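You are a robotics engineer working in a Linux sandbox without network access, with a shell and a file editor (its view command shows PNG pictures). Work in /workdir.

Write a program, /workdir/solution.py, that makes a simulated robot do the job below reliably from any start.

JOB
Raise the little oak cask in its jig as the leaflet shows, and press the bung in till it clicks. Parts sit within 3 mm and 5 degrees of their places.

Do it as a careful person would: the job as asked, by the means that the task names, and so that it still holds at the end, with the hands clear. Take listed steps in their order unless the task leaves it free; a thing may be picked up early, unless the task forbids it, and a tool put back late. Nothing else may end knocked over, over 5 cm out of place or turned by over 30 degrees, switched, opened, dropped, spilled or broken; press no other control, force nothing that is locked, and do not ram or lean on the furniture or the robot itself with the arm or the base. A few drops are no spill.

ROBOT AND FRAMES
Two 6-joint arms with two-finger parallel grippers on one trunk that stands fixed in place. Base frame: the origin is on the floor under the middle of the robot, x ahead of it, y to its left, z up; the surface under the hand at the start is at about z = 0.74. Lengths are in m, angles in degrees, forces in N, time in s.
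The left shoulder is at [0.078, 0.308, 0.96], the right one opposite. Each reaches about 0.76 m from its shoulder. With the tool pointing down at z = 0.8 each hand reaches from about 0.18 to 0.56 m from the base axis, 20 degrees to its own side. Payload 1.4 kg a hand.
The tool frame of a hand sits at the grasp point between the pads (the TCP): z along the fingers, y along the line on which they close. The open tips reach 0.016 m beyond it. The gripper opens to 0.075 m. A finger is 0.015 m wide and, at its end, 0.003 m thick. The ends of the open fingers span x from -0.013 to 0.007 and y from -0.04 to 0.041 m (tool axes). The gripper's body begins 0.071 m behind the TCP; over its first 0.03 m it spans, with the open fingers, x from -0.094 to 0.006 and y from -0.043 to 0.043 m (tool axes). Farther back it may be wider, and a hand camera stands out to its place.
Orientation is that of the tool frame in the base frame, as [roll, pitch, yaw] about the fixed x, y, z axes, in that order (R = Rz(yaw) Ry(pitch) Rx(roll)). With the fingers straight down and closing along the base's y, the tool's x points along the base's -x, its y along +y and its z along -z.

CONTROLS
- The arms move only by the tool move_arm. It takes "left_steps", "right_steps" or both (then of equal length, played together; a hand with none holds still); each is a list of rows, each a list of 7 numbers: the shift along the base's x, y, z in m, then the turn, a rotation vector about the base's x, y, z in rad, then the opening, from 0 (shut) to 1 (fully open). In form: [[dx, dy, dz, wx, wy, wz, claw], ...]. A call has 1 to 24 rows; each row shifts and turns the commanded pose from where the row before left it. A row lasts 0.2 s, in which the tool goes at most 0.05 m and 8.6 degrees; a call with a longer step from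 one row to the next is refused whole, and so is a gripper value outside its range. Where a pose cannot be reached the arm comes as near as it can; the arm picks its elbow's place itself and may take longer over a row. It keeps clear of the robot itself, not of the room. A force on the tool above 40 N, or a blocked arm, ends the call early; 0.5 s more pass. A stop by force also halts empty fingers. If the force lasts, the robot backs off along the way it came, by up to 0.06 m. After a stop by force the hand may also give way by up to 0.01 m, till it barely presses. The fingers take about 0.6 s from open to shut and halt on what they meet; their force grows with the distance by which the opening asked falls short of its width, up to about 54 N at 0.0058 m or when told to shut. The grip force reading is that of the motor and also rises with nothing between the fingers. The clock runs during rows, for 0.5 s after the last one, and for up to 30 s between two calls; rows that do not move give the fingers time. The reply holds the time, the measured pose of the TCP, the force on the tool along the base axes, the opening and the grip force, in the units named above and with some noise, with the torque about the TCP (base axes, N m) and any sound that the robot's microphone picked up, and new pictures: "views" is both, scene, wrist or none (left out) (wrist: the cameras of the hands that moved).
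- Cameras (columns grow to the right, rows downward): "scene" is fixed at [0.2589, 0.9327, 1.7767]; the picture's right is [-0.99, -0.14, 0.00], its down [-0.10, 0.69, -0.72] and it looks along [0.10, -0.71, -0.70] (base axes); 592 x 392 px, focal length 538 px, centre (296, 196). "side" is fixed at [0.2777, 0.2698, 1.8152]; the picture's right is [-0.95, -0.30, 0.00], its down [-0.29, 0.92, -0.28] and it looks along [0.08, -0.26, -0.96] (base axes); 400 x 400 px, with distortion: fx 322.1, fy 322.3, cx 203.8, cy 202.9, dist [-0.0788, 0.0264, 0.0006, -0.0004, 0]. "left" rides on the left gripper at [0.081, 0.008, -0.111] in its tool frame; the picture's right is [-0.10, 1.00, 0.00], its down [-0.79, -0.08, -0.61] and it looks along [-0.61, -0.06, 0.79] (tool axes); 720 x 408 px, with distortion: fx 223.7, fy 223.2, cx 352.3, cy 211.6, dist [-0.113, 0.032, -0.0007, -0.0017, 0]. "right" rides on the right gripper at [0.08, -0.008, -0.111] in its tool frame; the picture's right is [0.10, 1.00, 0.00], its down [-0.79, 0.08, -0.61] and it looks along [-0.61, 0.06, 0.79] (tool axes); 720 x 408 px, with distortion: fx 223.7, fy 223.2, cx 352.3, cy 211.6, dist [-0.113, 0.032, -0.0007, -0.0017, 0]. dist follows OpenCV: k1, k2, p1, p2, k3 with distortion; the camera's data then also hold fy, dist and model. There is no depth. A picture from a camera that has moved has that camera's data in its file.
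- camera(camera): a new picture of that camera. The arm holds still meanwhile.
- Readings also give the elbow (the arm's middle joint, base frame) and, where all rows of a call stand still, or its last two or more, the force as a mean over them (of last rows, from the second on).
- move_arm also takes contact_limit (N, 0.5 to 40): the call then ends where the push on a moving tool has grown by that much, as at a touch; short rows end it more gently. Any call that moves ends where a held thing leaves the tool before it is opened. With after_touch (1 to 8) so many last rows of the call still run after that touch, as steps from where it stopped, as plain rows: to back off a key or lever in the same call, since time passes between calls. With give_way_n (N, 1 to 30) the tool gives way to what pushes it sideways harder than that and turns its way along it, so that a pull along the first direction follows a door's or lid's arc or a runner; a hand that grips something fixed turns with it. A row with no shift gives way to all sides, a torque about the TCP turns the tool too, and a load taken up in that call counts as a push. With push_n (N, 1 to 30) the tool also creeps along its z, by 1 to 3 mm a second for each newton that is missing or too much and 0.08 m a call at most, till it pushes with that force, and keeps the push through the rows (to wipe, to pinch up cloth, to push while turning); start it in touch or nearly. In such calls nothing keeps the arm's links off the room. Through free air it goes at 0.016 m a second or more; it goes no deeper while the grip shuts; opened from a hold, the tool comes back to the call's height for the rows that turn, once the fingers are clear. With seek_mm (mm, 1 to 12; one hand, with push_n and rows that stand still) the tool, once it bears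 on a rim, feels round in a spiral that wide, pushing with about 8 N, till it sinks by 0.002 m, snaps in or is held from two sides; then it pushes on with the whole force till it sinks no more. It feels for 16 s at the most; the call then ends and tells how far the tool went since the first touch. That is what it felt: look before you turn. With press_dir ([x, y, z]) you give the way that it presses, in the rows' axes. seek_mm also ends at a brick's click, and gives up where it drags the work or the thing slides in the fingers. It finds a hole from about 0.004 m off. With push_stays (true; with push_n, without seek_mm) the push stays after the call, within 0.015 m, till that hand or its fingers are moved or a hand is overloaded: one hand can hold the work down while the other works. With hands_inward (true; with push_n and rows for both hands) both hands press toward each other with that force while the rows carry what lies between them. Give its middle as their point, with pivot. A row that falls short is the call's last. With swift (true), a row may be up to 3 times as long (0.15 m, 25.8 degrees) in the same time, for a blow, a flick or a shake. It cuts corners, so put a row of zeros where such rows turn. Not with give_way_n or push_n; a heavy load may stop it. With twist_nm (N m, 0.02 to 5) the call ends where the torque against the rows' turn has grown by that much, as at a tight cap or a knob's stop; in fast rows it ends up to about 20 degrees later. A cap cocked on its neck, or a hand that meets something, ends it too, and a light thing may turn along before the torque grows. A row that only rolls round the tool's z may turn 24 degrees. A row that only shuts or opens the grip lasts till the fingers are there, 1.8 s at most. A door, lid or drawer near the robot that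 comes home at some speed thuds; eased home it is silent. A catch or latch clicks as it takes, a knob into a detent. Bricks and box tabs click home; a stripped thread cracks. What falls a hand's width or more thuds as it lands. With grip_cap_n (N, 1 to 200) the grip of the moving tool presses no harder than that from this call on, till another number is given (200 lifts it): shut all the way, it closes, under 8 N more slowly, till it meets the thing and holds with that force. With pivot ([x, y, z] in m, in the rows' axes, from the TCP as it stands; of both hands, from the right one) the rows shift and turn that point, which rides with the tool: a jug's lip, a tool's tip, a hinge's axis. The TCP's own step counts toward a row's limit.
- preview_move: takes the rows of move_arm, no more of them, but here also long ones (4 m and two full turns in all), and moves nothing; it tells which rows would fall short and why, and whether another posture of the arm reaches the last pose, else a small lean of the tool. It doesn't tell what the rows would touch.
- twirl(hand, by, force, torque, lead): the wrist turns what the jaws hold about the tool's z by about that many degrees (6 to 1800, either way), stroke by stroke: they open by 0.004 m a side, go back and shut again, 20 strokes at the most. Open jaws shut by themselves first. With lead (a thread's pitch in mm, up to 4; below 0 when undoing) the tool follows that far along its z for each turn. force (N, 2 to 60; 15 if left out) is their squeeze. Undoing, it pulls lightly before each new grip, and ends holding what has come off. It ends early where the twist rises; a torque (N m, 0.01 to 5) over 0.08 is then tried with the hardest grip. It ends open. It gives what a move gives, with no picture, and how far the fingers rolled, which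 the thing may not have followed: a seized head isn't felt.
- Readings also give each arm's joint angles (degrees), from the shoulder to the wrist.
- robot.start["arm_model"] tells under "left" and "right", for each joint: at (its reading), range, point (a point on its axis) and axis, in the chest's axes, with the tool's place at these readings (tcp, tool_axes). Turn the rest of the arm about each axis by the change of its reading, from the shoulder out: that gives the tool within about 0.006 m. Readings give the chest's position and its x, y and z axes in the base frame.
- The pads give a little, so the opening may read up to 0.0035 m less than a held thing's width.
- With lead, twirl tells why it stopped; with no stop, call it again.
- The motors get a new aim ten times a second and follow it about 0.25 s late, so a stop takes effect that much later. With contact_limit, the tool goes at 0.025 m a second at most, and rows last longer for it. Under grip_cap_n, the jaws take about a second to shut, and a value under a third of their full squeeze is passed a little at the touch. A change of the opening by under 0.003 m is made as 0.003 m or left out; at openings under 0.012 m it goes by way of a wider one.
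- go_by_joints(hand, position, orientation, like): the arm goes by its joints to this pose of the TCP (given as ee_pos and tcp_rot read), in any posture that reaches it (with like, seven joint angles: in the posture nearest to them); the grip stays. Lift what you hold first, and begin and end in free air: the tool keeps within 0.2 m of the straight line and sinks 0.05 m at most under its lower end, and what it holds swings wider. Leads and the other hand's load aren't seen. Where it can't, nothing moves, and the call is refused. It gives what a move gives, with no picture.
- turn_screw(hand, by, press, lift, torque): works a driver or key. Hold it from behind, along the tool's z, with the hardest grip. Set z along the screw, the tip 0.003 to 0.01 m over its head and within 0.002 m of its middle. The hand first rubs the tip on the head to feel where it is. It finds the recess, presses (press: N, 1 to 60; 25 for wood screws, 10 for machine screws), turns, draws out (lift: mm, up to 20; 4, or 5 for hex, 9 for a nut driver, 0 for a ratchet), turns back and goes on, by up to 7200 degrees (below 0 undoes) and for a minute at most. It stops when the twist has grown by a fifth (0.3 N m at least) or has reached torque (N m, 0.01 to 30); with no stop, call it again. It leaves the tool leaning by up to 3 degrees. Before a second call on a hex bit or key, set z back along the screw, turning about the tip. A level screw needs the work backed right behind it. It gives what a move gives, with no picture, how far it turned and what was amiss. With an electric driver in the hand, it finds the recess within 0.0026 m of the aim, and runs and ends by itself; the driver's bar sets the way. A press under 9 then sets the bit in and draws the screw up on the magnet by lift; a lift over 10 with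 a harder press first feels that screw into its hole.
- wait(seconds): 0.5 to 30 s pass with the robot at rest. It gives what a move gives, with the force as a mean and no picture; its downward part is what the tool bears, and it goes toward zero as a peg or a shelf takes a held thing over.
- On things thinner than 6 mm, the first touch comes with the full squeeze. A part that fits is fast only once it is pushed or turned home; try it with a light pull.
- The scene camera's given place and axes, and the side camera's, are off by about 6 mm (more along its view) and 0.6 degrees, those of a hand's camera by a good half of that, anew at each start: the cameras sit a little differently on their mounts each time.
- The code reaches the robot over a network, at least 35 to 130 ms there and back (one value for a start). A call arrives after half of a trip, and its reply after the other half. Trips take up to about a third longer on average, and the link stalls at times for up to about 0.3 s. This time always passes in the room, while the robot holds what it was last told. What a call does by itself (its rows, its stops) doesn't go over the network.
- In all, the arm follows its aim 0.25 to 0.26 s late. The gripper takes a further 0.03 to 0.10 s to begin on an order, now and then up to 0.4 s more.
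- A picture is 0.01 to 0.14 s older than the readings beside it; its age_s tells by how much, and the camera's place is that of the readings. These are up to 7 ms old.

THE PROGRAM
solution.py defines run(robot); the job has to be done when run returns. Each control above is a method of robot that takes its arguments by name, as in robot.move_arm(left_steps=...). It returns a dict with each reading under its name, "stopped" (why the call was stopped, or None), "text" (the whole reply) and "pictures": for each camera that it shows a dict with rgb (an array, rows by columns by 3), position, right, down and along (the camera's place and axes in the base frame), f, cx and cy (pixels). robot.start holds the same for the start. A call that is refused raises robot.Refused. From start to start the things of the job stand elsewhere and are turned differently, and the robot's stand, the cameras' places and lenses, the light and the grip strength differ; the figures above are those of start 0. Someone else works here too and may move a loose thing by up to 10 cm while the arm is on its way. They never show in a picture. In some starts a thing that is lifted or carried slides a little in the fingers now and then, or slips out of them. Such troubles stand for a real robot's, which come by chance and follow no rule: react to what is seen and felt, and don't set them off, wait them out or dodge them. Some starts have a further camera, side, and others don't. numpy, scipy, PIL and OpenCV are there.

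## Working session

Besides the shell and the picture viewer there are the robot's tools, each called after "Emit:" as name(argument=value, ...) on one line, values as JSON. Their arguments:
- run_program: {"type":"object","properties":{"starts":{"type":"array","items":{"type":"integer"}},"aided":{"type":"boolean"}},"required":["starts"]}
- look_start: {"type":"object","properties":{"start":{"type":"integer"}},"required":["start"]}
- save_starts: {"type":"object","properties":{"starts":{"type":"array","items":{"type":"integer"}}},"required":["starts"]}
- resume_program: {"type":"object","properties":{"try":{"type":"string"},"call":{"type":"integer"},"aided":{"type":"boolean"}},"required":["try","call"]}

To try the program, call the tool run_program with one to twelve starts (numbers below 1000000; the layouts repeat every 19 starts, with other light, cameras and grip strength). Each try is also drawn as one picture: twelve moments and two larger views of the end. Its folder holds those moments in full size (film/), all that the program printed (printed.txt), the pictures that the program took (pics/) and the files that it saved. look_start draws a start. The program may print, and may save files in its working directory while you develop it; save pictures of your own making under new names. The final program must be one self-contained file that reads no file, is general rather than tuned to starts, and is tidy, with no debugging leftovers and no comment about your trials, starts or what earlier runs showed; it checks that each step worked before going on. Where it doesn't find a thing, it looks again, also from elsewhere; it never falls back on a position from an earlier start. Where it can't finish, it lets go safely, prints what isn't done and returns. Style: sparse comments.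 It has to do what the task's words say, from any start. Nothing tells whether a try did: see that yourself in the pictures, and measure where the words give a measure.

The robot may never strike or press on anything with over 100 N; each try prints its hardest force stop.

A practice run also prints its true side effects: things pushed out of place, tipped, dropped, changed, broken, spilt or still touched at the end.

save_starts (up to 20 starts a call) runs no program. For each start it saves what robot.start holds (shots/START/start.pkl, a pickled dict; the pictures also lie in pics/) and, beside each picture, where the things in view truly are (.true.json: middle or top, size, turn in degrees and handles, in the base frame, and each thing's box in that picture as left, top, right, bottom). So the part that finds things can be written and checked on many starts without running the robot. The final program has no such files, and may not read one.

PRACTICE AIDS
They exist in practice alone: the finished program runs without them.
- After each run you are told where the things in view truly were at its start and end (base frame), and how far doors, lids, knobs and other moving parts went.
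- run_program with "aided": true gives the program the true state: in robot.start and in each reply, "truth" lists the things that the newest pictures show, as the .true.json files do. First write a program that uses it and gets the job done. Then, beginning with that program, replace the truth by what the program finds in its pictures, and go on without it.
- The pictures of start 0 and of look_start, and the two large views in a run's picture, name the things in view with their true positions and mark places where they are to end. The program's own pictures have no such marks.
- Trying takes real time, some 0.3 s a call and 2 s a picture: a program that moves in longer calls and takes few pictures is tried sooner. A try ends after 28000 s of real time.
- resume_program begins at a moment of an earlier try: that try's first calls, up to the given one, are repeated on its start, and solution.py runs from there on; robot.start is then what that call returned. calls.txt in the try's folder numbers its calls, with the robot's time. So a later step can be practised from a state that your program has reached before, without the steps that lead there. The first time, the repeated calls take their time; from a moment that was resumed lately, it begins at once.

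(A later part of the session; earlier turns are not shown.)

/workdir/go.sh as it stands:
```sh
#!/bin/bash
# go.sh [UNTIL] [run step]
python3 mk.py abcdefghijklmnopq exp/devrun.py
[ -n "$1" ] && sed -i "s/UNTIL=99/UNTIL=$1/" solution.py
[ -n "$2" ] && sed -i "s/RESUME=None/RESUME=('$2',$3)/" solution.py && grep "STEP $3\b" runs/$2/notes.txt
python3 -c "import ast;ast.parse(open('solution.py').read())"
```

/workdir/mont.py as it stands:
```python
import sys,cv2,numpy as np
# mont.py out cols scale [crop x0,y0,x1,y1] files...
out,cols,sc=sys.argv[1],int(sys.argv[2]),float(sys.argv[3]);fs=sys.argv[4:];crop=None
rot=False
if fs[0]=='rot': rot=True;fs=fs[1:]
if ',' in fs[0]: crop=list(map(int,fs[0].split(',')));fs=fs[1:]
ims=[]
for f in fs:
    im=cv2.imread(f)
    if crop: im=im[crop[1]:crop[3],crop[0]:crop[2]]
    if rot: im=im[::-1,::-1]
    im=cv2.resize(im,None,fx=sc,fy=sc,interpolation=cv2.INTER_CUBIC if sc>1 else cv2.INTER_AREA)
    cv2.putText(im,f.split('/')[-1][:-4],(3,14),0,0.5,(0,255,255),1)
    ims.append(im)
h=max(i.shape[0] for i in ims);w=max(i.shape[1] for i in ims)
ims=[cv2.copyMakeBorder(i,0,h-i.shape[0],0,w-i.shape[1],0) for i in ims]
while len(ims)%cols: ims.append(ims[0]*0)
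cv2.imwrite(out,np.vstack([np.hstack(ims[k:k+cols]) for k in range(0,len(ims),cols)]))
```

```bash
cd /workdir && cat src/i_bench.py src/j_move.py src/k_grip.py
```

```text
KIT = {'jig': 1, 'rack': 2, 'head': 1, 'bottom': 1, 'small hoop': 2, 'large hoop': 2, 'bung': 1, 'stave': 9}
FLAT = ('head', 'bottom', 'small hoop', 'large hoop')
LOOSE = (*FLAT, 'bung', *FALLEN)
YAWS = {'jig': range(-40, 50, 20), 'rack': (-3, 0, 3), 'stave on its back': range(0, 180, 6),
        'stave on its face': range(0, 180, 6), 'bung on its side': range(0, 360, 15)}


def rib_turn(picture, camera, T):
    """The turn that lines the bottom up with the way its rib and grain run in the picture."""
    span = np.arange(-27, 28) * MM
    X = box(span, span, [0.026]).reshape(len(span), len(span), 3)
    gx, gy = np.gradient(sample(picture.tone, picture.lens.pixels(apply(inv(camera) @ T, X)))[..., 0])
    return np.angle(((gx + 1j * gy) ** 2)[norm(X[..., :2], axis=2) < 0.027].sum(), deg=True) / 2


def aslant(T):
    return T[2, 2] < 0.999


def in_sight(picture, camera, thing):
    """Whether the thing lies in the picture and shows a fair part of its outline."""
    inside = picture.lens.inside(picture.lens.pixels(apply(inv(camera) @ thing.T, thing.mesh.dots)), 2)
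    alone = Scene(picture.lens, camera, [(thing.mesh, thing.T)]).outline(0)
    return inside.mean() > 0.8 and thing.shown > max(0.4 * len(alone['X']), 10)


def gone(picture, camera, thing):
    """Whether a thing is not there though the camera looks well down on its place."""
    sight = (camera - thing.T)[:3, 3]
    return thing.seen < 0.3 and sight[2] > 0.7 * norm(sight) and in_sight(picture, camera, thing)


class Failed(Exception):
    """The job cannot go on."""


class Awkward(Failed):
    """No grip suits both the place where a part lies and the one where it is to go."""


class Setback(Exception):
    """A step has not worked out, but may be tried again."""


class Bench:
    """Both hands and all things on the table, as far as they are known."""

    def __init__(self, robot):
        self.est, self.things, self.lost = Filter(), [], None
        self.left, self.right = Hand(robot, 'left', self.est), Hand(robot, 'right', self.est)
        self.left.mate, self.right.mate = self.right, self.left

    def all(self, kind):
        return [thing for thing in self.things if thing.kind == kind]

    def hiding(self, hand, things=()):
        return [Fingers(hand), Fingers(hand.mate)] + [t for t in self.things if t not in things]

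    def look(self, hand, rough=False):
        """Takes a picture and brings everything in it up to date."""
        picture = hand.photo()
        self.update(hand, picture, self.things, rough)
        return picture

    def watch(self, hand, *things):
        """Looks, allowing that these things, and what the hand holds, may have moved."""
        things = [t for t in (hand.held,) + things if t]
        for thing in things:
            thing.stir()
        picture = self.look(hand)
        for thing in things:
            if thing.seen < 0.65 and thing.shown > 15:
                self.regain(hand, picture, thing, spread([3, 0.7, 3], [2, 4, 2]) if thing.held else spread(2, 3))
        return picture

    def regain(self, hand, picture, thing, sigma, guess=None):
        """Takes it that a thing is off its pose, or off a guess, by about sigma, if that suits the picture better."""
        x, P, before = self.est.x.copy(), self.est.P.copy(), copy(thing)
        if guess is None:
            thing.shake(sigma)
        else:
            thing.put(guess, sigma, thing.carrier)
        self.update(hand, picture, [thing], rough=True)
        if thing.seen < max(before.seen + 0.1, 0.45) or thing.shown < 0.6 * before.shown:
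            self.est.x, self.est.P = x, P
            vars(thing).update(vars(before))
        else:
            note('regained', thing.kind, before.seen, thing.seen, (self.est.x - x)[thing.at] / spread(1, 1))

    def update(self, hand, picture, things, rough=False):
        align(self.est, hand, picture, things, self.hiding(hand, things), rough)

    def vacant(self, kind, mesh, T):
        """Whether a thing could lie there, given the others on the table; a lost one may lie across another."""
        own = ConvexHull(apply(T, mesh.dots)[:, :2])
        for other in self.things:
            nested = kind == self.lost and ('hoop' in kind) != ('hoop' in other.kind)
            if not (other.held or (nested or kind in FALLEN) and other.kind in LOOSE):
                inside = (apply(other.T, other.mesh.dots)[:, :2] @ own.equations[:, :2].T + own.equations[:, 2]).max(1)
                if inside.min() < -0.012 and not aslant(T) or norm((other.T - T)[:2, 3]) < 0.04:
                    return False
        return True

    def lies(self, kind):
        """How a thing may lie, but for its place. A flat one that has got lost may lean on something."""
        poses = [pose(R=turn('z', yaw)) for yaw in YAWS.get(kind, [0])]
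        for tilt, side in product((9, 19, 29), range(0, 360, 45)) if kind == self.lost and kind in FLAT else []:
            T = pose(R=turn('zyz', (-side, tilt, side)))
            poses.append(raised(T, -apply(T, MESH[kind].V)[:, 2].min()))
        return poses

    def candidates(self, picture, camera, kind, y):
        """The three likeliest poses of a thing of that kind on a stretch of the table, each after its merit."""
        mesh, height = STOCKED if kind == 'rack' else MESH[kind], TABLE_Z + JIG_HEIGHT * (kind == 'jig')
        tiles = box(np.arange(-1.5, 1 if 'stave' in kind else 2), (-1, 0, 1), [0]) * 0.11 + (0.47, y, height)
        found = sorted((hunt(picture, camera, mesh, pose(tile) @ T, 0.055)
                        for tile, T in product(tiles, self.lies(kind))), key=lambda f: -f[0])
        for T in [T for merit, T in found if merit > 0.33 and self.vacant(kind, mesh, T)][:3]:
            yaws = range(-8, 9, 2) if kind in YAWS else [rib_turn(picture, camera, T) if kind == 'bottom' else 0]
            yield max((hunt(picture, camera, mesh, T @ pose(R=turn('z', yaw)), 0.004, 0.001, 200) for yaw in yaws),
                      key=lambda f: f[0])

    def find(self, hand, picture, forms, y):
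        """Looks for a thing in any of these forms on the stretch of the table about y."""
        found = [(merit, kind, T) for kind in forms for merit, T in self.candidates(picture, hand.camera(), kind, y)]
        note('candidates', ['%.2f %s %d %d %d' % (m, k[-4:], *T[:2, 3] * 1000, bearing(T)) for m, k, T in found] if self.lost else '')
        for _, kind, T in sorted(found, key=lambda f: -f[0]):
            options = [('long rack', PITCH / 2), ('long rack', -PITCH / 2), ('short rack', 0)]
            for name, shift in options if kind == 'rack' else [(kind, 0)]:
                saved = self.est.x.copy(), self.est.P.copy()
                new = self.suppose(name, T @ pose((0, shift, 0)))
                self.update(hand, picture, new + self.things)
                in_view = all(in_sight(picture, hand.camera(), t) for t in new)
                if in_view and min(t.seen for t in new) > (0.45 if kind == 'rack' else 0.6):
                    self.things += new
                    return True
                self.est.x, self.est.P = saved
                if not in_view:
                    break
        return False

    def suppose(self, kind, T):
        askew = 3 * (kind in FALLEN) + 5 * aslant(T)
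        things = [Thing(self.est, kind, T, spread([40, 40, askew], [askew, askew, 5]))]
        for slot in SLOTS.get(kind, []):
            things.append(Thing(self.est, 'stave', T @ slot, np.zeros(6)))
            things[-1].put(T @ slot, spread([1, 1, 0.2], [0.3, 0.6, 2]), follows=things[0].motion())
        return things

    def missing(self, kinds=KIT):
        return [kind for kind in kinds if sum(kind in t.kind for t in self.things) < KIT[kind]]

    def scan(self, hand, picture, y):
        """Adds the parts of the kit that a picture shows."""
        if self.things:
            self.update(hand, picture, self.things, rough=True)
            self.things = [t for t in self.things
                           if t.kind not in LOOSE or t.carrier or not gone(picture, hand.camera(), t)]
        for kind in self.missing():
            forms = [kind] * (kind != 'stave') + [form for form in FALLEN if FALLEN[form][0] == kind == self.lost]
            while kind in self.missing() and self.find(hand, picture, forms, y):
                pass
            if not self.things:
                return
ROOM = 0.018


def grasp(top, yaw, lean, depth):
    """Tool pose with the pads centred on the point top and reaching that far below it."""
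    outline = finger_outline(0)
    corners = np.r_[outline[2::-1, 0], outline[:3, 1]] @ downward(0, lean).T
    edge = np.vstack([np.linspace(a, b, 30) for a, b in zip(corners, corners[1:])])
    level = edge[:, 2].min() + depth
    touching = edge[edge[:, 2] <= level, 0]
    return pose(top, turn('z', yaw)) @ pose((-(touching.min() + touching.max()) / 2, 0, -level), downward(0, lean))


class Mover(Bench):
    """Plans and makes the moves through free air."""

    def obstacles(self, but=None):
        return crust([t for t in self.things if t is not but and not t.held])

    def strain(self, hand, tools, width, points, tight=0.005):
        """How awkward each tool pose is: near the end of the arm's reach or near things. Infinite if it cannot be."""
        shape, tools = tools.shape[:-2], tools.reshape(-1, 4, 4)
        q = hand.solve(tools)
        slack = np.nan_to_num([(hand.chain.margin(q) - 2) / 10, (q[:, 2] - 26) / 28, (78 - abs(q[:, 4] - 90)) / 25,
                               q[:, 0] * 0 + 1, q[:, 0] * 0 + 1], nan=-1)
        ok = slack.min(0) > 0
        if ok.any():
            slack[3, ok] = clearance(finger_solids(width), tools[ok], points, tight) / tight
            slack[4, ok] = (clearance(hand.body, tools[ok], points, 0.02) - 0.004) / 0.014
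        cost = (np.maximum(1 - slack, 0) ** 2).sum(0) + 0.05 * ((q[:, 4] - 90) ** 2 + 0.3 * q[:, 5] ** 2) / 50 ** 2
        return np.where(slack.min(0) > 0, cost, np.inf).reshape(shape)

    def route(self, hand, goal):
        """Postures to pass through so that the hand and its load keep clear of everything."""
        solids = hand.body + finger_solids(max(hand.width, hand.opening))
        if hand.held:
            solids.append(Solid(apply(hand.held.local, hand.held.mesh.dots)))
        points, other = self.obstacles(), hand.mate
        bones, ends, rng = skeleton(other.chain, other.q), np.array([hand.q, goal]), np.random.default_rng(0)

        def room(path):
            apart = cdist(skeleton(hand.chain, path).reshape(-1, 3), bones).reshape(len(path), -1).min(1)
            return np.minimum(clearance(solids, hand.tool(path), points, ROOM + 0.002, TABLE_Z + 0.022), apart - 0.11)

        def free(a, b, wanted):
            path = between(a, b, 1.5)
            need = (at_ends - 0.002 + 0.0007 * np.abs(path[:, None] - ends).max(2)).min(1)
            return (room(path) > np.minimum(need, wanted)).all()

        def exits(q, wanted):
            moves = rng.uniform(-1, 1, (300, 6)) * [0.09, 0.08, 0.08, 0.25, 0.25, 0.25] + [-0.06, 0, 0.07, 0, 0, 0]
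            tools = nudge(hand.tool(q), moves * rng.uniform(0.15, 1.5, (300, 1)))
            near = hand.solve(tools)
            near = np.r_[[q], near[(hand.chain.margin(near) > 3) & (near[:, 2] > 26) & (tools[:, 0, 3] > 0.24)][:90]]
            return near[room(near) > wanted][:30]

        at_ends = room(ends)
        for wanted in ROOM, 0.7 * ROOM, 0.45 * ROOM:
            if free(*ends, wanted):
                return ends
            nodes = np.vstack([ends] + [exits(q, wanted) for q in ends])
            length, tried = cdist(*[nodes * [2, 2, 1.5, 1, 1, 0.5]] * 2) + 8, np.eye(len(nodes), dtype=bool)
            for _ in range(400):
                way, before = [1], dijkstra(length, indices=0, return_predecessors=True)[1]
                while way[0] > 0:
                    way.insert(0, before[way[0]])
                if way[0] < 0:
                    break
                for a, b in zip(way, way[1:]):
                    if not (tried[a, b] or free(nodes[a], nodes[b], wanted)):
                        length[a, b] = length[b, a] = np.inf
                        break
                    tried[a, b] = True
                else:
                    return nodes[way]
        raise Halted('no clear way')

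    def travel(self, hand, T, **options):
        goal = hand.solve(T)
        if hand.chain.margin(goal) < 1:
            raise Halted('a pose was out of reach')
        way, path = self.route(hand, goal), []
        for a, b in zip(way, way[1:]):
            if np.abs(b - a).max() > 0:
                length = norm(np.diff(hand.tool(between(a, b, 3))[:, :3, 3], axis=0), axis=1).sum()
                path += list(a + (b - a) * eased(int(max(length / 0.028, np.abs(b - a).max() / 5.5)) + 3)[:, None])
        if path:
            hand.follow(path, **options)

    def park(self, hand):
        shoulder = hand.chain.point[0]
        T = pose(shoulder + (0.25, 0.4 * shoulder[1], 0.1), downward(60 * shoulder[1], 12))
        if norm(gap(hand.tool(), T)[:3]) > 0.05:
            self.travel(hand, T, rest=0)

    def view(self, hand, at, distance, elevation, turn_by=0):
        """Goes to where the hand's camera has a clear sight of a point, from about that direction."""
        heading = turn_by + 90 * (at[1] - hand.chain.point[0, 1])
        options = box(range(-90, 91, 10), range(35, 86, 5), (12, 20, 28), np.array([0.85, 1, 1.15]) * distance)
        eyes = [pose(at - d * downward(h, 90 - e)[:, 2], downward(h, 90 - e - up)) for h, e, up, d in options]
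        tools = np.array(eyes) @ pose(-hand.mount[:3, 3])
        wanted = (((options - (heading, elevation, 20, distance)) / (60, 25, 25, 0.4 * distance)) ** 2).sum(1)
        cost = wanted + self.strain(hand, tools, OPEN, self.obstacles(), 0.025)
        self.travel(hand, tools[cost.argmin()])

    def sight(self, hand, places):
        """Learns how the camera sits against the dark fingers, which several backdrops together show in full."""
        shots = [hand.robot.start['pictures'][hand.name]]
        for y in places:
            self.view(hand, np.array([0.45, y, TABLE_Z]), 0.42, 62)
            hand.photo()
            shots.append(hand.reply['pictures'][hand.name])
        align(self.est, hand, Picture(*shots), [Fingers(hand)], rough=True)

    def inspect(self, hand, x, y, distance, turn_by, elevation):
        self.view(hand, np.array([x, y, TABLE_Z]), distance, elevation, turn_by)
        self.scan(hand, hand.photo(), y)

    def survey(self, kinds, thorough=False):
        """Looks the table over till these kinds are all found, from other sides where the first looks do not do."""
        for hand in self.left, self.right:
            self.park(hand)
        for turn_by, elevation, x in (0, 62, 0.45), (20, 72, 0.5), (-20, 60, 0.4), (0, 80, 0.58):
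            for hand, places in (self.right, (-0.06, -0.26, -0.44)), (self.left, (0.02, 0.18, 0.33)):
                if thorough:
                    self.sight(hand, places[::-1])
                for y in places:
                    if thorough or self.missing(kinds):
                        self.inspect(hand, x, y, 0.42, turn_by, elevation)
                self.park(hand)
            thorough = False
        if self.missing(kinds):
            raise Failed('could not find: ' + ', '.join(self.missing(kinds)))

    def seek(self, hand, thing, near):
        """Finds a thing again that may no longer be where it was, looking first near that point."""
        if thing.kind == 'stave':
            self.view(hand, thing.T[:3, 3] + (0, 0, 0.06), 0.3, 50)
            self.watch(hand, thing)
            if thing.seen > 0.6:
                return
        self.things.remove(thing)
        self.lost = FALLEN.get(thing.kind, [thing.kind])[0]
        close = 0.2 if self.lost == 'bung' else 0.36
        for distance, turn_by, elevation in (close, 0, 68), (0.36, 25, 60), (0.36, -25, 75):
            if self.missing([self.lost]):
                self.inspect(hand, *near[:2], distance, turn_by, elevation)
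        if self.missing([self.lost]):
            self.survey([self.lost])
class Ways:
    """Ways out of a seat: for each, a few poses of the thing from seated to free, and its drawback."""

    def __init__(self, poses, drawback=0):
        self.poses, self.drawback = np.array(poses), np.zeros(len(poses)) + drawback


def spins(*yaws):
    return [pose(R=turn('z', yaw)) for yaw in yaws]


def level_ways(poses, *heights):
    return Ways([[raised(T, h * MM) for h in heights] for T in poses])


def within(T, shift_mm, turn_deg):
    """Weights that make a miss of the given size along the axes of T count as one."""
    return both(T[:3, :3].T) / spread(shift_mm, turn_deg)[:, None]


def offset(seat, T):
    """Shift in mm and turn in degrees of a pose against its seat, along the seat's axes."""
    return gap(np.eye(4), inv(seat) @ T) / spread(1, 1)


def slant(seat, T):
    return np.degrees(np.arccos(min(seat[:3, 2] @ T[:3, 2], 1)))


def footing(thing):
    """The pose that a thing has in the fingers; they level a fallen one, and draw a racked stave upright."""
    T = thing.T
    level = pose((*T[:2, 3], TABLE_Z), turn('z', bearing(T)))
    if thing.kind in FALLEN:
        return level
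    lean = offset(level, T)[4]
    return T @ pose(R=turn('y', -lean)) if thing.kind == 'stave' and 2 < abs(lean) < 15 else T


class Hold:
    """How a kind of thing is held: the possible tool poses on it, the opening to come with, and the squeeze.

    The fingers may be leeway mm off in height, and go up to reserve mm deeper once they have lost such a thing.
    """

    def __init__(self, grips, drawback, opening, width, force, leeway=2, reserve=0):
        self.grips, self.drawback, self.leeway, self.reserve = np.array(grips), np.array(drawback), leeway, reserve
        self.opening, self.width, self.force = opening * MM, width * MM, force


class Handler(Mover):
    """Takes things up, sets them down and presses on them."""

    def effort(self, hand, seat, ways, grips, opening, points):
        """For each grip, the strain of the best of the ways, and which way that is."""
        cost = self.strain(hand, (seat @ ways.poses)[:, :, None] @ grips, opening, points).max(1)
        cost += ways.drawback[:, None]
        return cost.min(0), cost.argmin(0)

    def settle(self, hand, goal, tolerance, things, rounds=3):
        """Looks and trims till the held thing, or else the tool, is at goal()."""
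        for turns in range(rounds + 1):
            self.watch(hand, *things)
            if turns == rounds or not hand.trim(goal(), tolerance, hand.held.local if hand.held else np.eye(4)):
                return

    def convey(self, hand, T):
        """Moves the held thing straight to a pose."""
        hand.through(T @ inv(hand.held.local))
        if norm(gap(hand.held.T, T)[:3]) > 0.013:
            raise Setback('something is in the way')

    def lower(self, hand, goal, stairs, things=()):
        """Brings the held thing down to goal(stair) stair by stair, setting it right on each."""
        thing = hand.held
        for stair, tolerance, rounds in stairs:
            if norm(gap(thing.T, goal(stair))[:3]) > 0.014:
                self.convey(hand, goal(stair))
            self.settle(hand, lambda: goal(stair), within(goal(stair), tolerance, [1.3, 1.3, 2]), things, rounds)
            note('stair', stair, offset(goal(stair), thing.T), thing.seen)
            self.make_sure(hand)

    def shut(self, hand, thing, hold, force):
        hand.relax()
        hand.held, hand.hold, hand.lost = thing, hold, False
        hand.fingers(0, grip_cap_n=force)
        hand.fingers(0)

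    def take(self, hand, thing, way, grip, hold):
        """Grips a thing and lifts it along a way."""
        grip = raised(grip, -min(1.5 * hand.fumbles, hold.reserve) * MM)
        hand.opening = min(hold.opening + 2 * norm(((footing(thing) - thing.T) @ grip)[:3, 3]), OPEN)
        self.travel(hand, footing(thing) @ way[2] @ grip)
        self.watch(hand, thing)
        if thing.hidden:
            self.view(hand, thing.T[:3, 3], 0.2, 85)
            self.watch(hand, thing)
            self.travel(hand, footing(thing) @ way[2] @ grip)
        there = thing.seen > 0.4
        for T, tolerance, rounds in (way[1], [4, 4, 6], 1), (way[0], [1.8, 1.8, hold.leeway], 3):
            if not there:
                hand.through(footing(thing) @ way[2] @ grip)
                self.seek(hand, thing, thing.T[:3, 3])
                raise Setback('it has been moved')
            hand.through(footing(thing) @ T @ grip)
            self.settle(hand, lambda: footing(thing) @ T @ grip, within(thing.T, tolerance, 2.5), [thing], rounds)
            there = thing.seen > 0.4 or thing.hidden
        home = thing.home = footing(thing)
        miss = offset(hand.T, home @ way[0] @ grip) * [1, 0, 1, 0, 1, 0]
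        if norm(miss[:3]) > 2 + hold.leeway:
            hand.through(home @ way[2] @ grip)
            raise Setback('the fingers do not get to their place')
        self.shut(hand, thing, hold, hold.force)
        note('grip', thing.kind, miss, hand.width)
        thing.put(hand.T @ twist(miss * spread(1, 1)) @ inv(grip), np.zeros(6), hand)
        thing.shake(spread([1.5, 0.7, 1], [1.5, 1.5, 2]))
        if not self.grips(hand):
            raise Setback('the fingers have missed it')
        lifted = home @ way[1] @ inv(thing.local)
        for _ in range(3):
            hand.through(lifted)
            self.check(hand)
            firm = offset(thing.T, hand.T)[2] - grip[2, 3] / MM < 1.5 + hold.leeway
            if firm and offset(home @ way[1], thing.T)[2] > -12:
                hand.through(home @ way[2] @ inv(thing.local))
                return
            note('jam', firm, offset(home, thing.T))
            if not firm:
                hand.fumbles += hold.reserve > 0
                break
            # It is cocked: bring its top back over its foot.
            lifted = pose(-thing.T[:3, 2] * (1, 1, 0) * grip[2, 3]) @ lifted
        hand.through(home @ way[0] @ inv(thing.local))
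        self.release(hand, spread(2, 2))
        hand.through(home @ way[2] @ grip)
        raise Setback('it is jammed, or barely in the fingers')

    def check(self, hand):
        thing = hand.held
        thing.shake(spread(0.5, 1))
        self.watch(hand)
        note('held', thing.kind, thing.seen, thing.shown, hand.width, gap(np.eye(4), inv(thing.local)) / spread(1, 1))
        self.make_sure(hand)

    def grips(self, hand):
        return not hand.lost and abs(hand.width - hand.hold.width) < 0.0035

    def holds(self, hand):
        return self.grips(hand) and (hand.held.seen > 0.35 or hand.held.hidden)

    def make_sure(self, hand):
        if not self.holds(hand):
            raise Setback('it is not in the fingers as it should be')

    def release(self, hand, sigma):
        thing = hand.held
        for _ in range(3):
            with suppress(Halted):
                hand.relax()
                hand.fingers(hand.hold.opening)
                break
        hand.held = None
        thing.put(thing.T, sigma, follows=thing.motion())

    def touch(self, spot, yaws, things):
        """Sets the shut fingertips just above a spot, given by spot(), and returns the hand."""
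        tips = np.array([grasp(np.zeros(3), yaw, lean, 0) for yaw, lean in box(yaws, range(15, 66, 5))])
        ways, hands = level_ways(spins(0), 5, 30), [h for h in (self.left, self.right) if not h.held]
        cost = np.array([self.effort(h, pose(spot()), ways, tips, 0, self.obstacles())[0] for h in hands])
        if cost.min() == np.inf:
            raise Failed('a part that has to be pressed is out of reach')
        hand, tip = hands[cost.min(1).argmin()], tips[cost.min(0).argmin()]
        note('touch', hand.name, cost.min(), np.degrees(np.arccos(-tip[2, 2])))
        self.park(hand.mate)
        hand.fingers(0, grip_cap_n=54)
        self.travel(hand, raised(pose(spot()), 0.025) @ tip)
        self.watch(hand, *things)
        hand.through(raised(pose(spot()), 0.006) @ tip)
        self.settle(hand, lambda: raised(pose(spot()), 0.003) @ tip, within(np.eye(4), [1, 1, 2.5], 4), things, 2)
        return hand
```

```bash
cd /workdir && P=runs/042_start120/pics; python3 mont.py v/a.png 4 1.0 160,60,560,380 $P/593_left.png $P/601_left.png $P/610_left.png $P/614_right.png $P/617_right.png $P/619_right.png $P/627_right.png $P/632_right.png $P/639_left.png $P/645_left.png $P/655_left.png $P/660_right.png
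```

```text
(no output)
```

View /workdir/v/a.png

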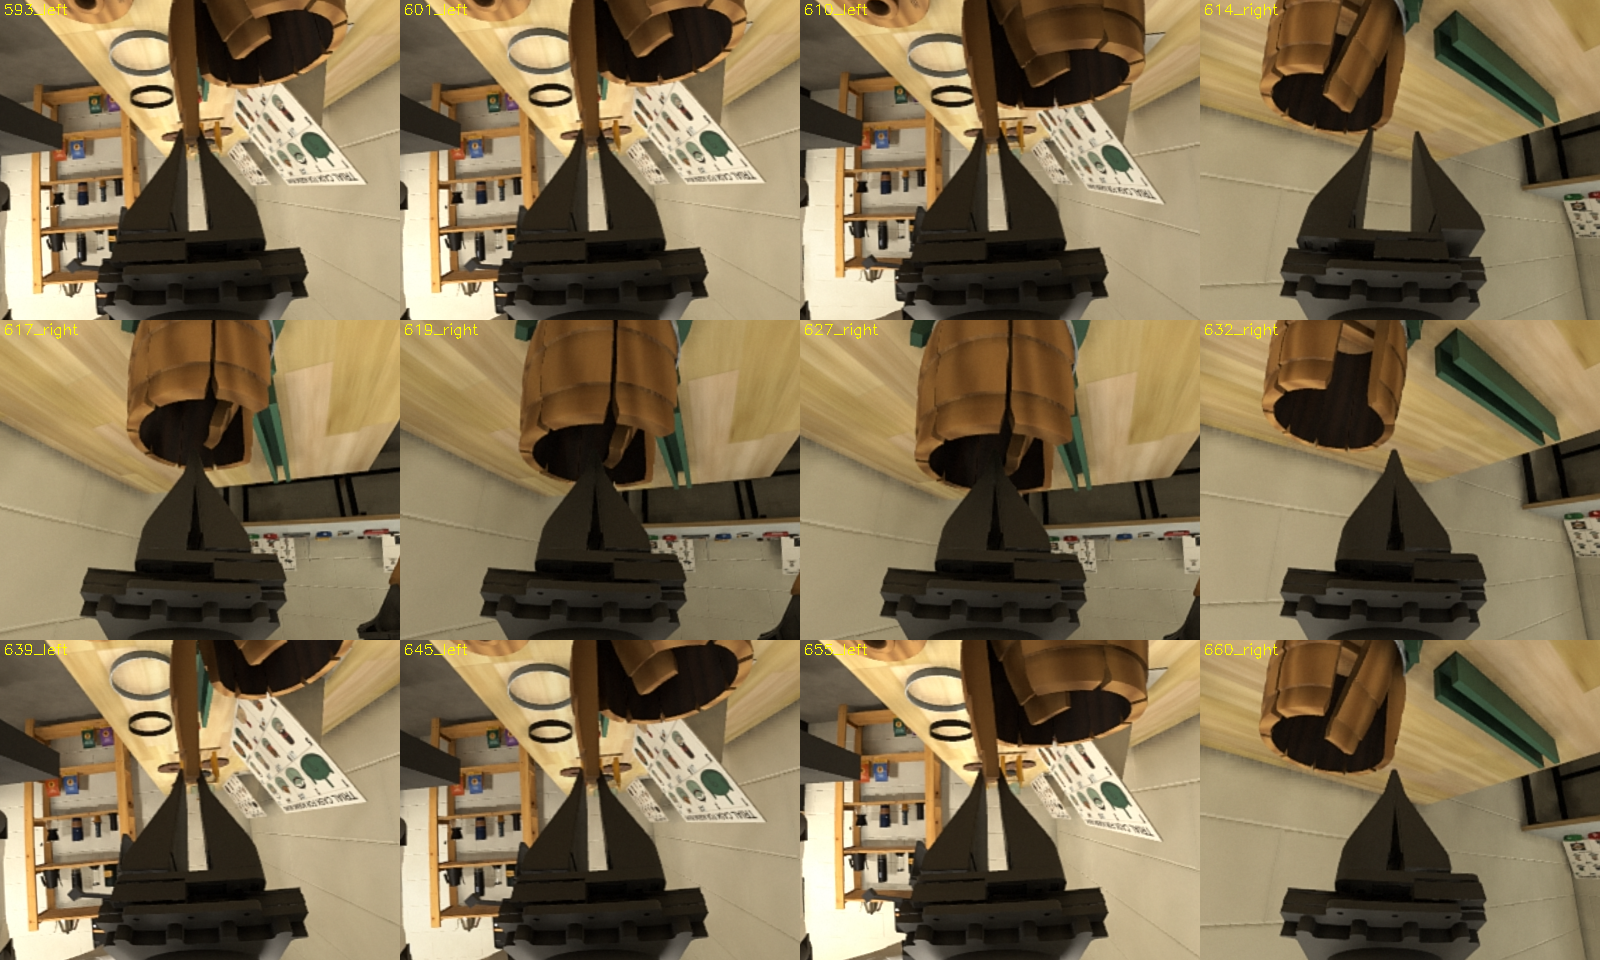

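```bash
cd /workdir && P=runs/042_start120/pics; python3 mont.py v/a.png 4 1.3 200,0,510,240 $P/549_right.png $P/557_right.png $P/561_right.png $P/578_left.png $P/579_left.png $P/581_left.png $P/583_left.png $P/585_left.png $P/636_left.png $P/637_left.png $P/639_left.png $P/641_left.png $P/643_left.png $P/645_left.png $P/647_left.png $P/649_left.png;  python3 mont.py v/b.png 4 1.0 160,0,560,280 $P/901_left.png $P/911_left.png $P/917_right.png $P/932_right.png $P/951_left.png $P/961_left.png $P/968_left.png $P/977_left.png $P/979_left.png $P/982_left.png $P/989_left.png $P/991_left.png $P/993_left.png $P/1012_right.png $P/1016_right.png $P/1024_right.png
```

```text
(no output)
```

View /workdir/v/a.png

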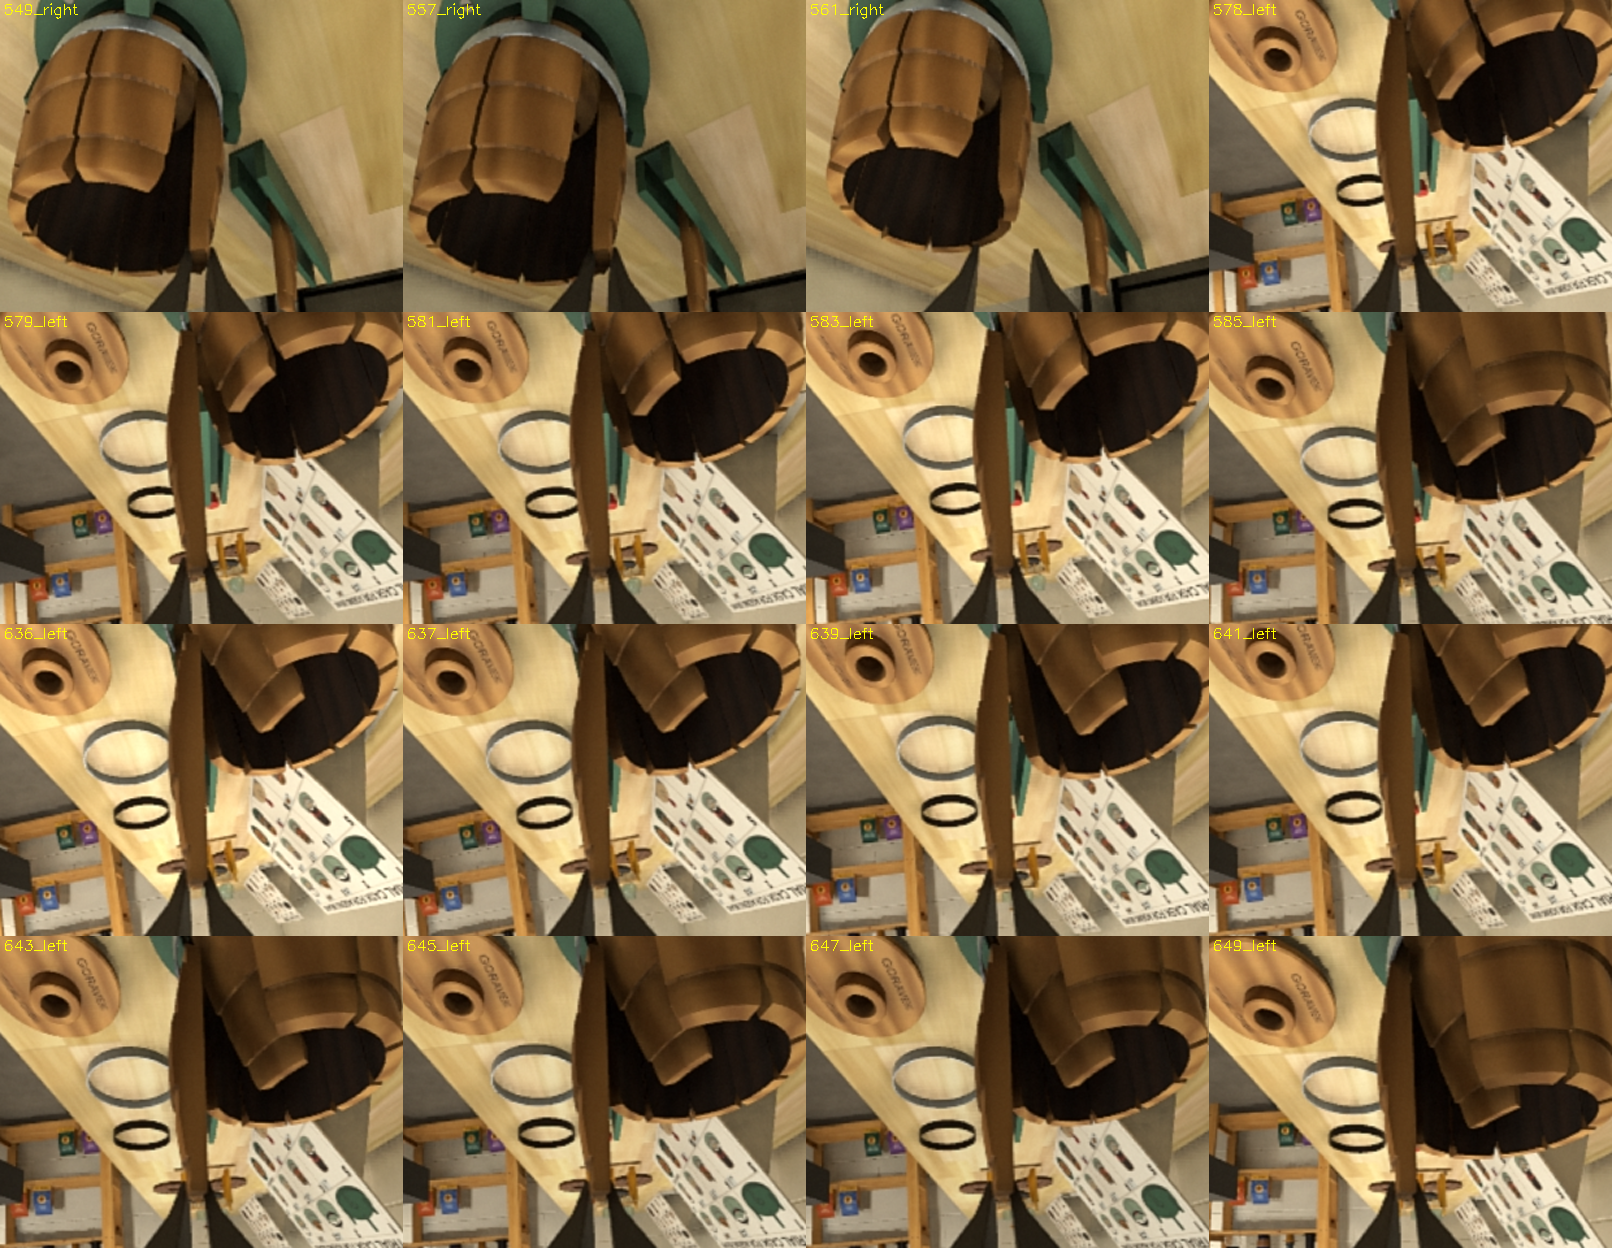

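View /workdir/v/b.png

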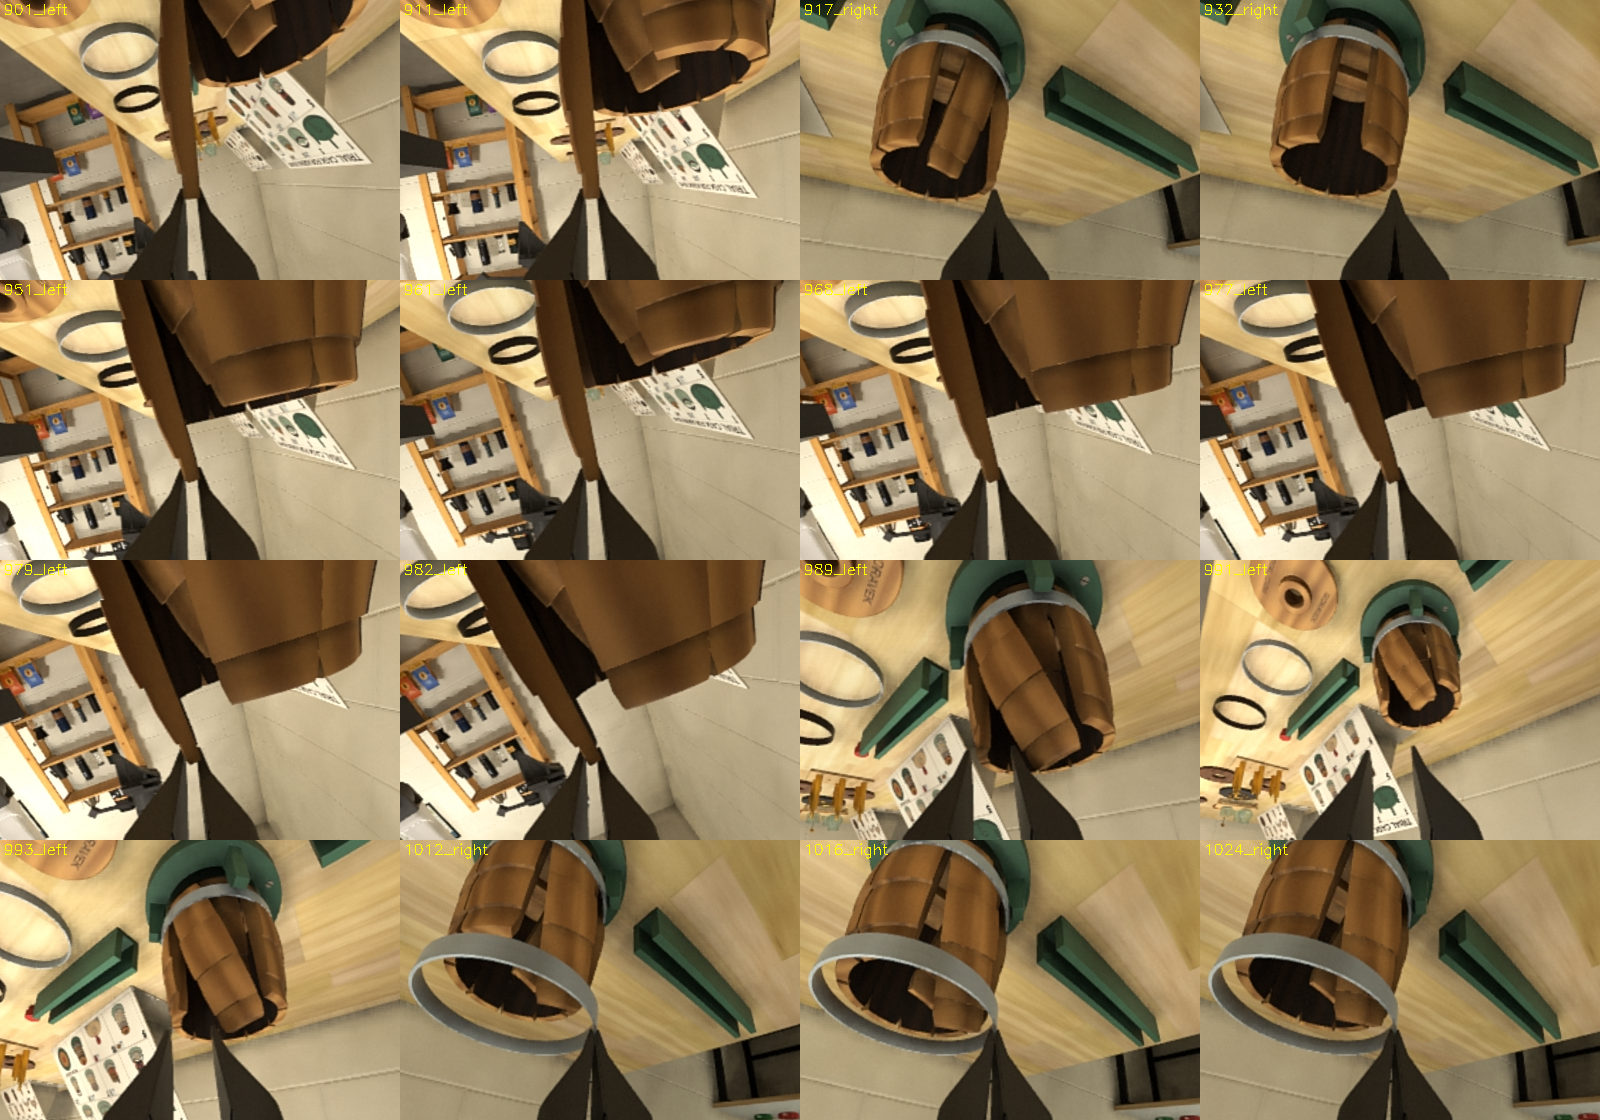

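```bash
cd /workdir && ./go.sh 14; cat src/c_arm.py src/g_hand.py
```

```text
OPEN = 0.075
MASSES = np.array([1.0, 0.45, 0.4, 0.6])
# For each joint, in degrees and degrees per N m of load: its lag in motion, the kick that frees it, and its droop.
FRICTION = np.array([(0.33, 0.46, 0.49, 0.51, 0.55, 0.54), (0, 0.11, 0.09, 0.65, 1.36, 0)])
STICTION = np.array([(0.35, -0.2, 0.8, 1.0, 1.15, 1.1), (0, 0.3, 0.2, 1.0, 2.4, 0)])
DROOP = np.array([0, 0.04, 0.07, 0.11, 0.9, 0])
# Its free play, how far it goes for a degree of kick beyond that, and the scatter of such a step.
PLAY = np.array([0.175, 0.075, 0.01, 0.03, 0.1, 0.07])
GAIN = np.array([1, 0.7, 0.6, 0.5, 0.57, 0.57])
SCATTER = np.array([0.1, 0.13, 0.25, 0.14, 0.07, 0.08])
# How closely it comes to rest where it should.
RESTING = np.array([0.15, 0.27, 0.45, 0.42, 0.2, 0.2])


class Halted(Exception):
    """The robot ended a call early."""


class Arm:
    """One arm, driven in joint space so that the joints' friction and play can be made up for."""

    def __init__(self, robot, name):
        self.robot, self.name = robot, name
        self.chain = Chain(robot.start['arm_model'][name], pose(robot.start['chest position']))
        self.aim, self.doubt, self.mate = self.reading(robot.start), np.zeros((6, 6)), None
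        self.q = self.motor = self.angles(robot.start)
        self.reply, self.width, self.opening = robot.start, robot.start[name + '_width'], OPEN
        self.lag, self.kick = np.zeros((2, 6)), np.zeros((2, 6))
        self.heard, self.lost = '', False

    def reading(self, reply):
        return pose(reply[self.name + '_ee_pos'], turn('xyz', reply[self.name + '_tcp_rot']))

    def angles(self, reply):
        """The motors' angles, refined by the reading of the tool's pose."""
        q, noise = np.array(reply[self.name + '_joint angles'])[Chain.USED], spread(0.17, 0.04)
        miss, J = gap(self.chain.fk(q), self.reading(reply)), self.chain.jacobian(q) / noise[:, None]
        return q + np.linalg.solve(J.T @ J + np.eye(6) / 0.035 ** 2, J.T @ (miss / noise))

    def read(self, reply):
        self.reply, self.width = reply, reply[self.name + '_width']
        before, self.motor = self.motor, self.angles(reply)
        moved = np.where(np.abs(self.motor - before) > 0.08, self.motor - before, 0)
        self.q = self.motor + np.clip(self.q - before - moved, -PLAY, PLAY)

    def call(self, rows, **options):
        rows = [[*np.array(v, float).tolist(), float(self.opening / OPEN)] for v in rows]
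        reply = self.robot.move_arm(**{self.name + '_steps': rows}, **options)
        self.read(reply)
        self.heard += reply.get('heard') or ''
        if reply['stopped']:
            self.lost |= 'left the tool' in reply['stopped']
            self.mate.read(reply)
            self.mate.forget()
        if reply['stopped'] or 'out of reach' in reply['text']:
            self.forget()
            raise Halted(reply['stopped'] or 'a pose was out of reach')

    def forget(self):
        """A stop leaves the commanded pose at about the measured one."""
        self.aim, self.doubt = self.reading(self.reply), np.diag(spread(2, 0.4) ** 2)

    def recall(self, miss, moved):
        """Where the joints come to rest tells where the commanded pose really is."""
        H = inv(self.chain.jacobian(self.q))[moved]
        gain = self.doubt @ H.T @ inv(H @ self.doubt @ H.T + np.diag(RESTING[moved] ** 2))
        self.aim, self.doubt = nudge(self.aim, gain @ miss[moved]), self.doubt - gain @ H @ self.doubt

    def send(self, aims, **options):
        rows = []
        aims = np.clip(aims, *(self.chain.range + (0.3, -0.3)).T)
        aims[:, 2] = np.maximum(aims[:, 2], 22)
        for T in self.chain.fk(aims):
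            v = gap(self.aim, T)
            for left in range(int(max(norm(v[:3]) / 0.048, norm(v[3:]) / 0.145)) + 1, 0, -1):
                v = gap(self.aim, T) / left
                # The robot takes rows to 0.1 mm and 0.01 degrees.
                rows.append(np.r_[v[:3].round(4), np.radians(np.degrees(v[3:]).round(2))])
                self.aim = nudge(self.aim, rows[-1])
        for part in np.array_split(rows, (len(rows) + 23) // 24):
            self.call(part, **options)

    def torque(self, q):
        """Rough torque of the arm's own weight about each joint."""
        T, p, axes = self.chain.frames(q)
        wrist = apply(T, self.chain.wrist)
        middles = np.array([(p[2] + p[3]) / 2, (p[3] + wrist) / 2, wrist, apply(T, (-0.04, 0, -0.1))])
        carried = np.arange(6)[:, None] <= np.arange(2, 6)
        levers = ((middles - p[:, None]) * (MASSES * carried)[..., None]).sum(1)
        return (np.cross(levers, (0, 0, -9.81)) * axes).sum(1)

    def lead(self, q, way=0, table=FRICTION):
        """How far the aim has to be ahead of each motor to move it this way, or to leave it at ease."""
        load = self.torque(q)
        return way * (table[0] + table[1] * np.abs(load)) - DROOP * load

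    def follow(self, path, rest=3, **options):
        """Goes along joint angles, one for each row, leading every joint by its lag."""
        aims, last, begun, way = [], self.q, self.q, np.zeros(6)
        for q in path:
            now = np.where(np.abs(q - last) > 0.02, np.sign(q - last), way)
            begun, way = np.where(now == way, begun, last), now
            side = (way > 0).astype(int), np.arange(6)
            lead = self.lead(q, way) + np.where(way == 0, self.motor - self.q, way * PLAY + self.lag[side])
            aims += [q + lead] if aims else [last + lead, q + lead]
            last = q
        self.send(aims + aims[-1:] * rest, **options)
        moved = (self.motor - begun) * way > 0.5
        self.q = np.where(moved, self.motor - way * PLAY, self.q)
        if rest and np.abs(last - self.q).max() < 2.5:
            self.recall(self.q - last, moved)
        if rest and np.abs(last - self.q).max() < 1.2:
            self.lag[side] += 0.06 * moved * (last - self.q)

    def tap(self, change):
        """Small steps of some joints, each by a kick that lasts one row."""
        way, before = np.sign(change), self.motor
        side = (way > 0).astype(int), np.arange(6)
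        goal = np.where(way == 0, before, self.q + change + way * PLAY)
        size = np.abs(goal - before)
        kick = before + self.lead(goal, way, STICTION) + way * (size / GAIN + self.kick[side])
        rest = goal + self.lead(goal)
        rest[0] = kick[0]
        self.send([kick, rest, rest])
        self.kick *= 0.98
        self.kick[side] += np.abs(way) * np.clip(0.5 * (size - (self.motor - before) * way), -0.15, 0.15)
        self.kick = np.clip(self.kick, -0.4, 0.7)

    def relax(self):
        self.send([self.motor + self.lead(self.motor)])

    def fingers(self, opening, **options):
        self.opening = min(opening, OPEN)
        self.call(np.zeros((2, 6)), **options)

    def clicked(self):
        return 'snap' in self.heard or 'click' in self.heard

    def photo(self):
        self.call(np.zeros((1, 6)), views='wrist')
        return Picture(self.reply['pictures'][self.name])
SAG = np.array([0, 0.04, 0, 0.22, 0.18, 0])
LONGEST_TAP = np.array([1, 0.8, 0.9, 1, 1.2, 1.5])
STIFFNESS, LONGEST_LEAD, WRIST_LEAD = np.radians([80, 80, 80, 10, 10, 10]), 10.5, 8.5
SLOP = np.array([0.09, 0.07, 0.07, 0.1, 0.08, 0.1])


class Hand(Arm):
    """An arm whose true place is learnt from its camera: joint offsets, sag, its stand and the camera's seat."""

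    def __init__(self, robot, name, est):
        super().__init__(robot, name)
        self.est, self.held, self.fumbles = est, None, 0
        self.mount = inv(self.aim) @ camera_pose(robot.start['pictures'][name])
        self.offset, self.sag, self.slop, self.stand, self.tip, self.seat = (est.add(np.array(sigma)) for sigma in (
            [0.6, 0.9, 0.6, 3, 1.5, 3], [0, 0.04, 0.06, 0.15, 0.12, 0], SLOP,
            spread([13, 4, 5], [0.3, 0.8, 0]), spread(1, 0), spread(2.6, 0.3)))
        cube = apply(self.mount, box((-0.012, 0.012), (-0.012, 0.012), (-0.024, 0)))
        self.body = BODY + [Solid(cube)]

    def read(self, reply):
        before = self.motor
        super().read(reply)
        moved = np.maximum(np.abs(self.motor - before) - 0.1, 0)
        self.est.fade(self.slop, np.exp(-moved / 15 - moved.sum() / 60 - 0.01), SLOP)

    def errors(self):
        """What is to be added to the joint angles, and the poses that go before and after the chain."""
        x, foot = self.est.x, pose(self.chain.point[0])
        angles = x[self.offset] + x[self.slop] + (SAG + x[self.sag]) * self.torque(self.q)
        return angles, foot @ twist(x[self.stand]) @ inv(foot), twist(x[self.tip])

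    def tool(self, q=None):
        angles, before, after = self.errors()
        return before @ self.chain.fk((self.q if q is None else q) + angles) @ after

    T = property(tool)

    def solve(self, T):
        angles, before, after = self.errors()
        return self.chain.ik(inv(before) @ T @ inv(after)) - angles

    def camera(self):
        return self.tool() @ self.mount @ twist(self.est.x[self.seat])

    def motion(self):
        """How the tool moves with each estimated value."""
        J, T = np.zeros((6, len(self.est.x))), self.tool()
        angles, before, _ = self.errors()
        joints = at_origin(before[:3, 3]) @ both(before[:3, :3]) @ self.chain.jacobian(self.q + angles, np.zeros(3))
        J[:, self.offset] = J[:, self.slop] = joints
        J[:, self.sag] = joints * self.torque(self.q)
        J[:, self.stand], J[:, self.tip] = at_origin(self.chain.point[0]), at_origin(T[:3, 3]) @ both(T[:3, :3])
        return J

    def camera_motion(self):
        J, T = self.motion(), self.camera()
        J[:, self.seat] = at_origin(T[:3, 3]) @ both(T[:3, :3])
        return J

    def through(self, *poses, step=0.008, **options):
        """Goes along straight lines from pose to pose, in rows of about that length."""
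        path = []
        for a, b in zip((self.tool(),) + poses, poses):
            v = gap(a, b)
            path += list(self.solve(nudge(a, v * eased(int(max(norm(v[:3]) / step, norm(v[3:]) / 0.04)) + 2)[:, None])))
        if self.chain.margin(np.array(path)).min() < 0.3:
            raise Halted('a pose was out of reach')
        self.follow(path, **options)

    def rise(self, height):
        """Goes straight up, tipping the tool away from the shoulder as far as the arm's reach calls for."""
        side = np.cross(self.T[:3, 3] - self.chain.point[0], (0, 0, 1))
        tools = nudge(raised(self.T, height), np.outer(np.radians(range(0, 25, 2)), np.r_[0, 0, 0, side / norm(side)]))
        q = self.solve(tools)
        self.through(tools[np.argmax((self.chain.margin(q) > 1) & (q[:, 2] > 28))])

    def bear(self, posture, at, force):
        """Presses down at a point: the shoulder drives, and the other joints keep their posture and take their share.

        What is too much for the wrist is taken off it by pushing a little ahead as well.
        """
        angles, before, _ = self.errors()
        leads = np.degrees(self.chain.jacobian(self.q + angles, apply(inv(before), at))[:3]) / STIFFNESS
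        share, ahead = -force * leads[2], (at - self.chain.point[0])[:2] @ leads[:2]
        share -= ahead / ahead[3] * max(share[3] - WRIST_LEAD, 0)
        shoulder = np.eye(6)[1]
        aim = np.where(shoulder, self.motor, posture) + self.lead(self.motor, shoulder * (force > 0)) + share
        self.send([np.clip(aim, self.motor - LONGEST_LEAD, self.motor + LONGEST_LEAD)] * 3)

    def trim(self, goal, weights, at=np.eye(4), tries=7):
        """Taps the joints till the weighted miss of a frame that rides with the tool is below one.

        Returns the number of taps.
        """
        choices = (np.arange(1, 64)[:, None] >> np.arange(6)) & 1
        for taps in range(tries):
            miss = gap(self.T @ at, goal)
            if norm(miss[:3]) > 0.014 or norm(miss[3:]) > np.radians(4):
                self.through(goal @ inv(at))
                return taps + 1
            miss = weights @ miss
            J = weights @ self.chain.jacobian(self.q, (self.chain.fk(self.q) @ at)[:3, 3])
            A = J * choices[:, None]
            steps = np.linalg.solve(A.transpose(0, 2, 1) @ A + 0.2 * np.eye(6), (miss @ A)[..., None])[..., 0]
            scatter = choices * (SCATTER + 0.15 * np.abs(steps)) * norm(J, axis=0)
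            left = norm(miss - steps @ J.T, axis=1)
            cost = np.where(left < 0.75 * norm(miss), left ** 2 + 0.5 * (scatter ** 2).sum(1), np.inf)
            if norm(miss) < 1 or cost.min() == np.inf:
                return taps
            step = steps[cost.argmin()] * choices[cost.argmin()]
            self.tap(step / max(np.abs(step / LONGEST_TAP).max(), 1))
        return tries


def eased(count):
    t = np.linspace(0, 1, count + 1)[1:]
    return 0.5 * t + 0.5 * t * t * (3 - 2 * t)
```

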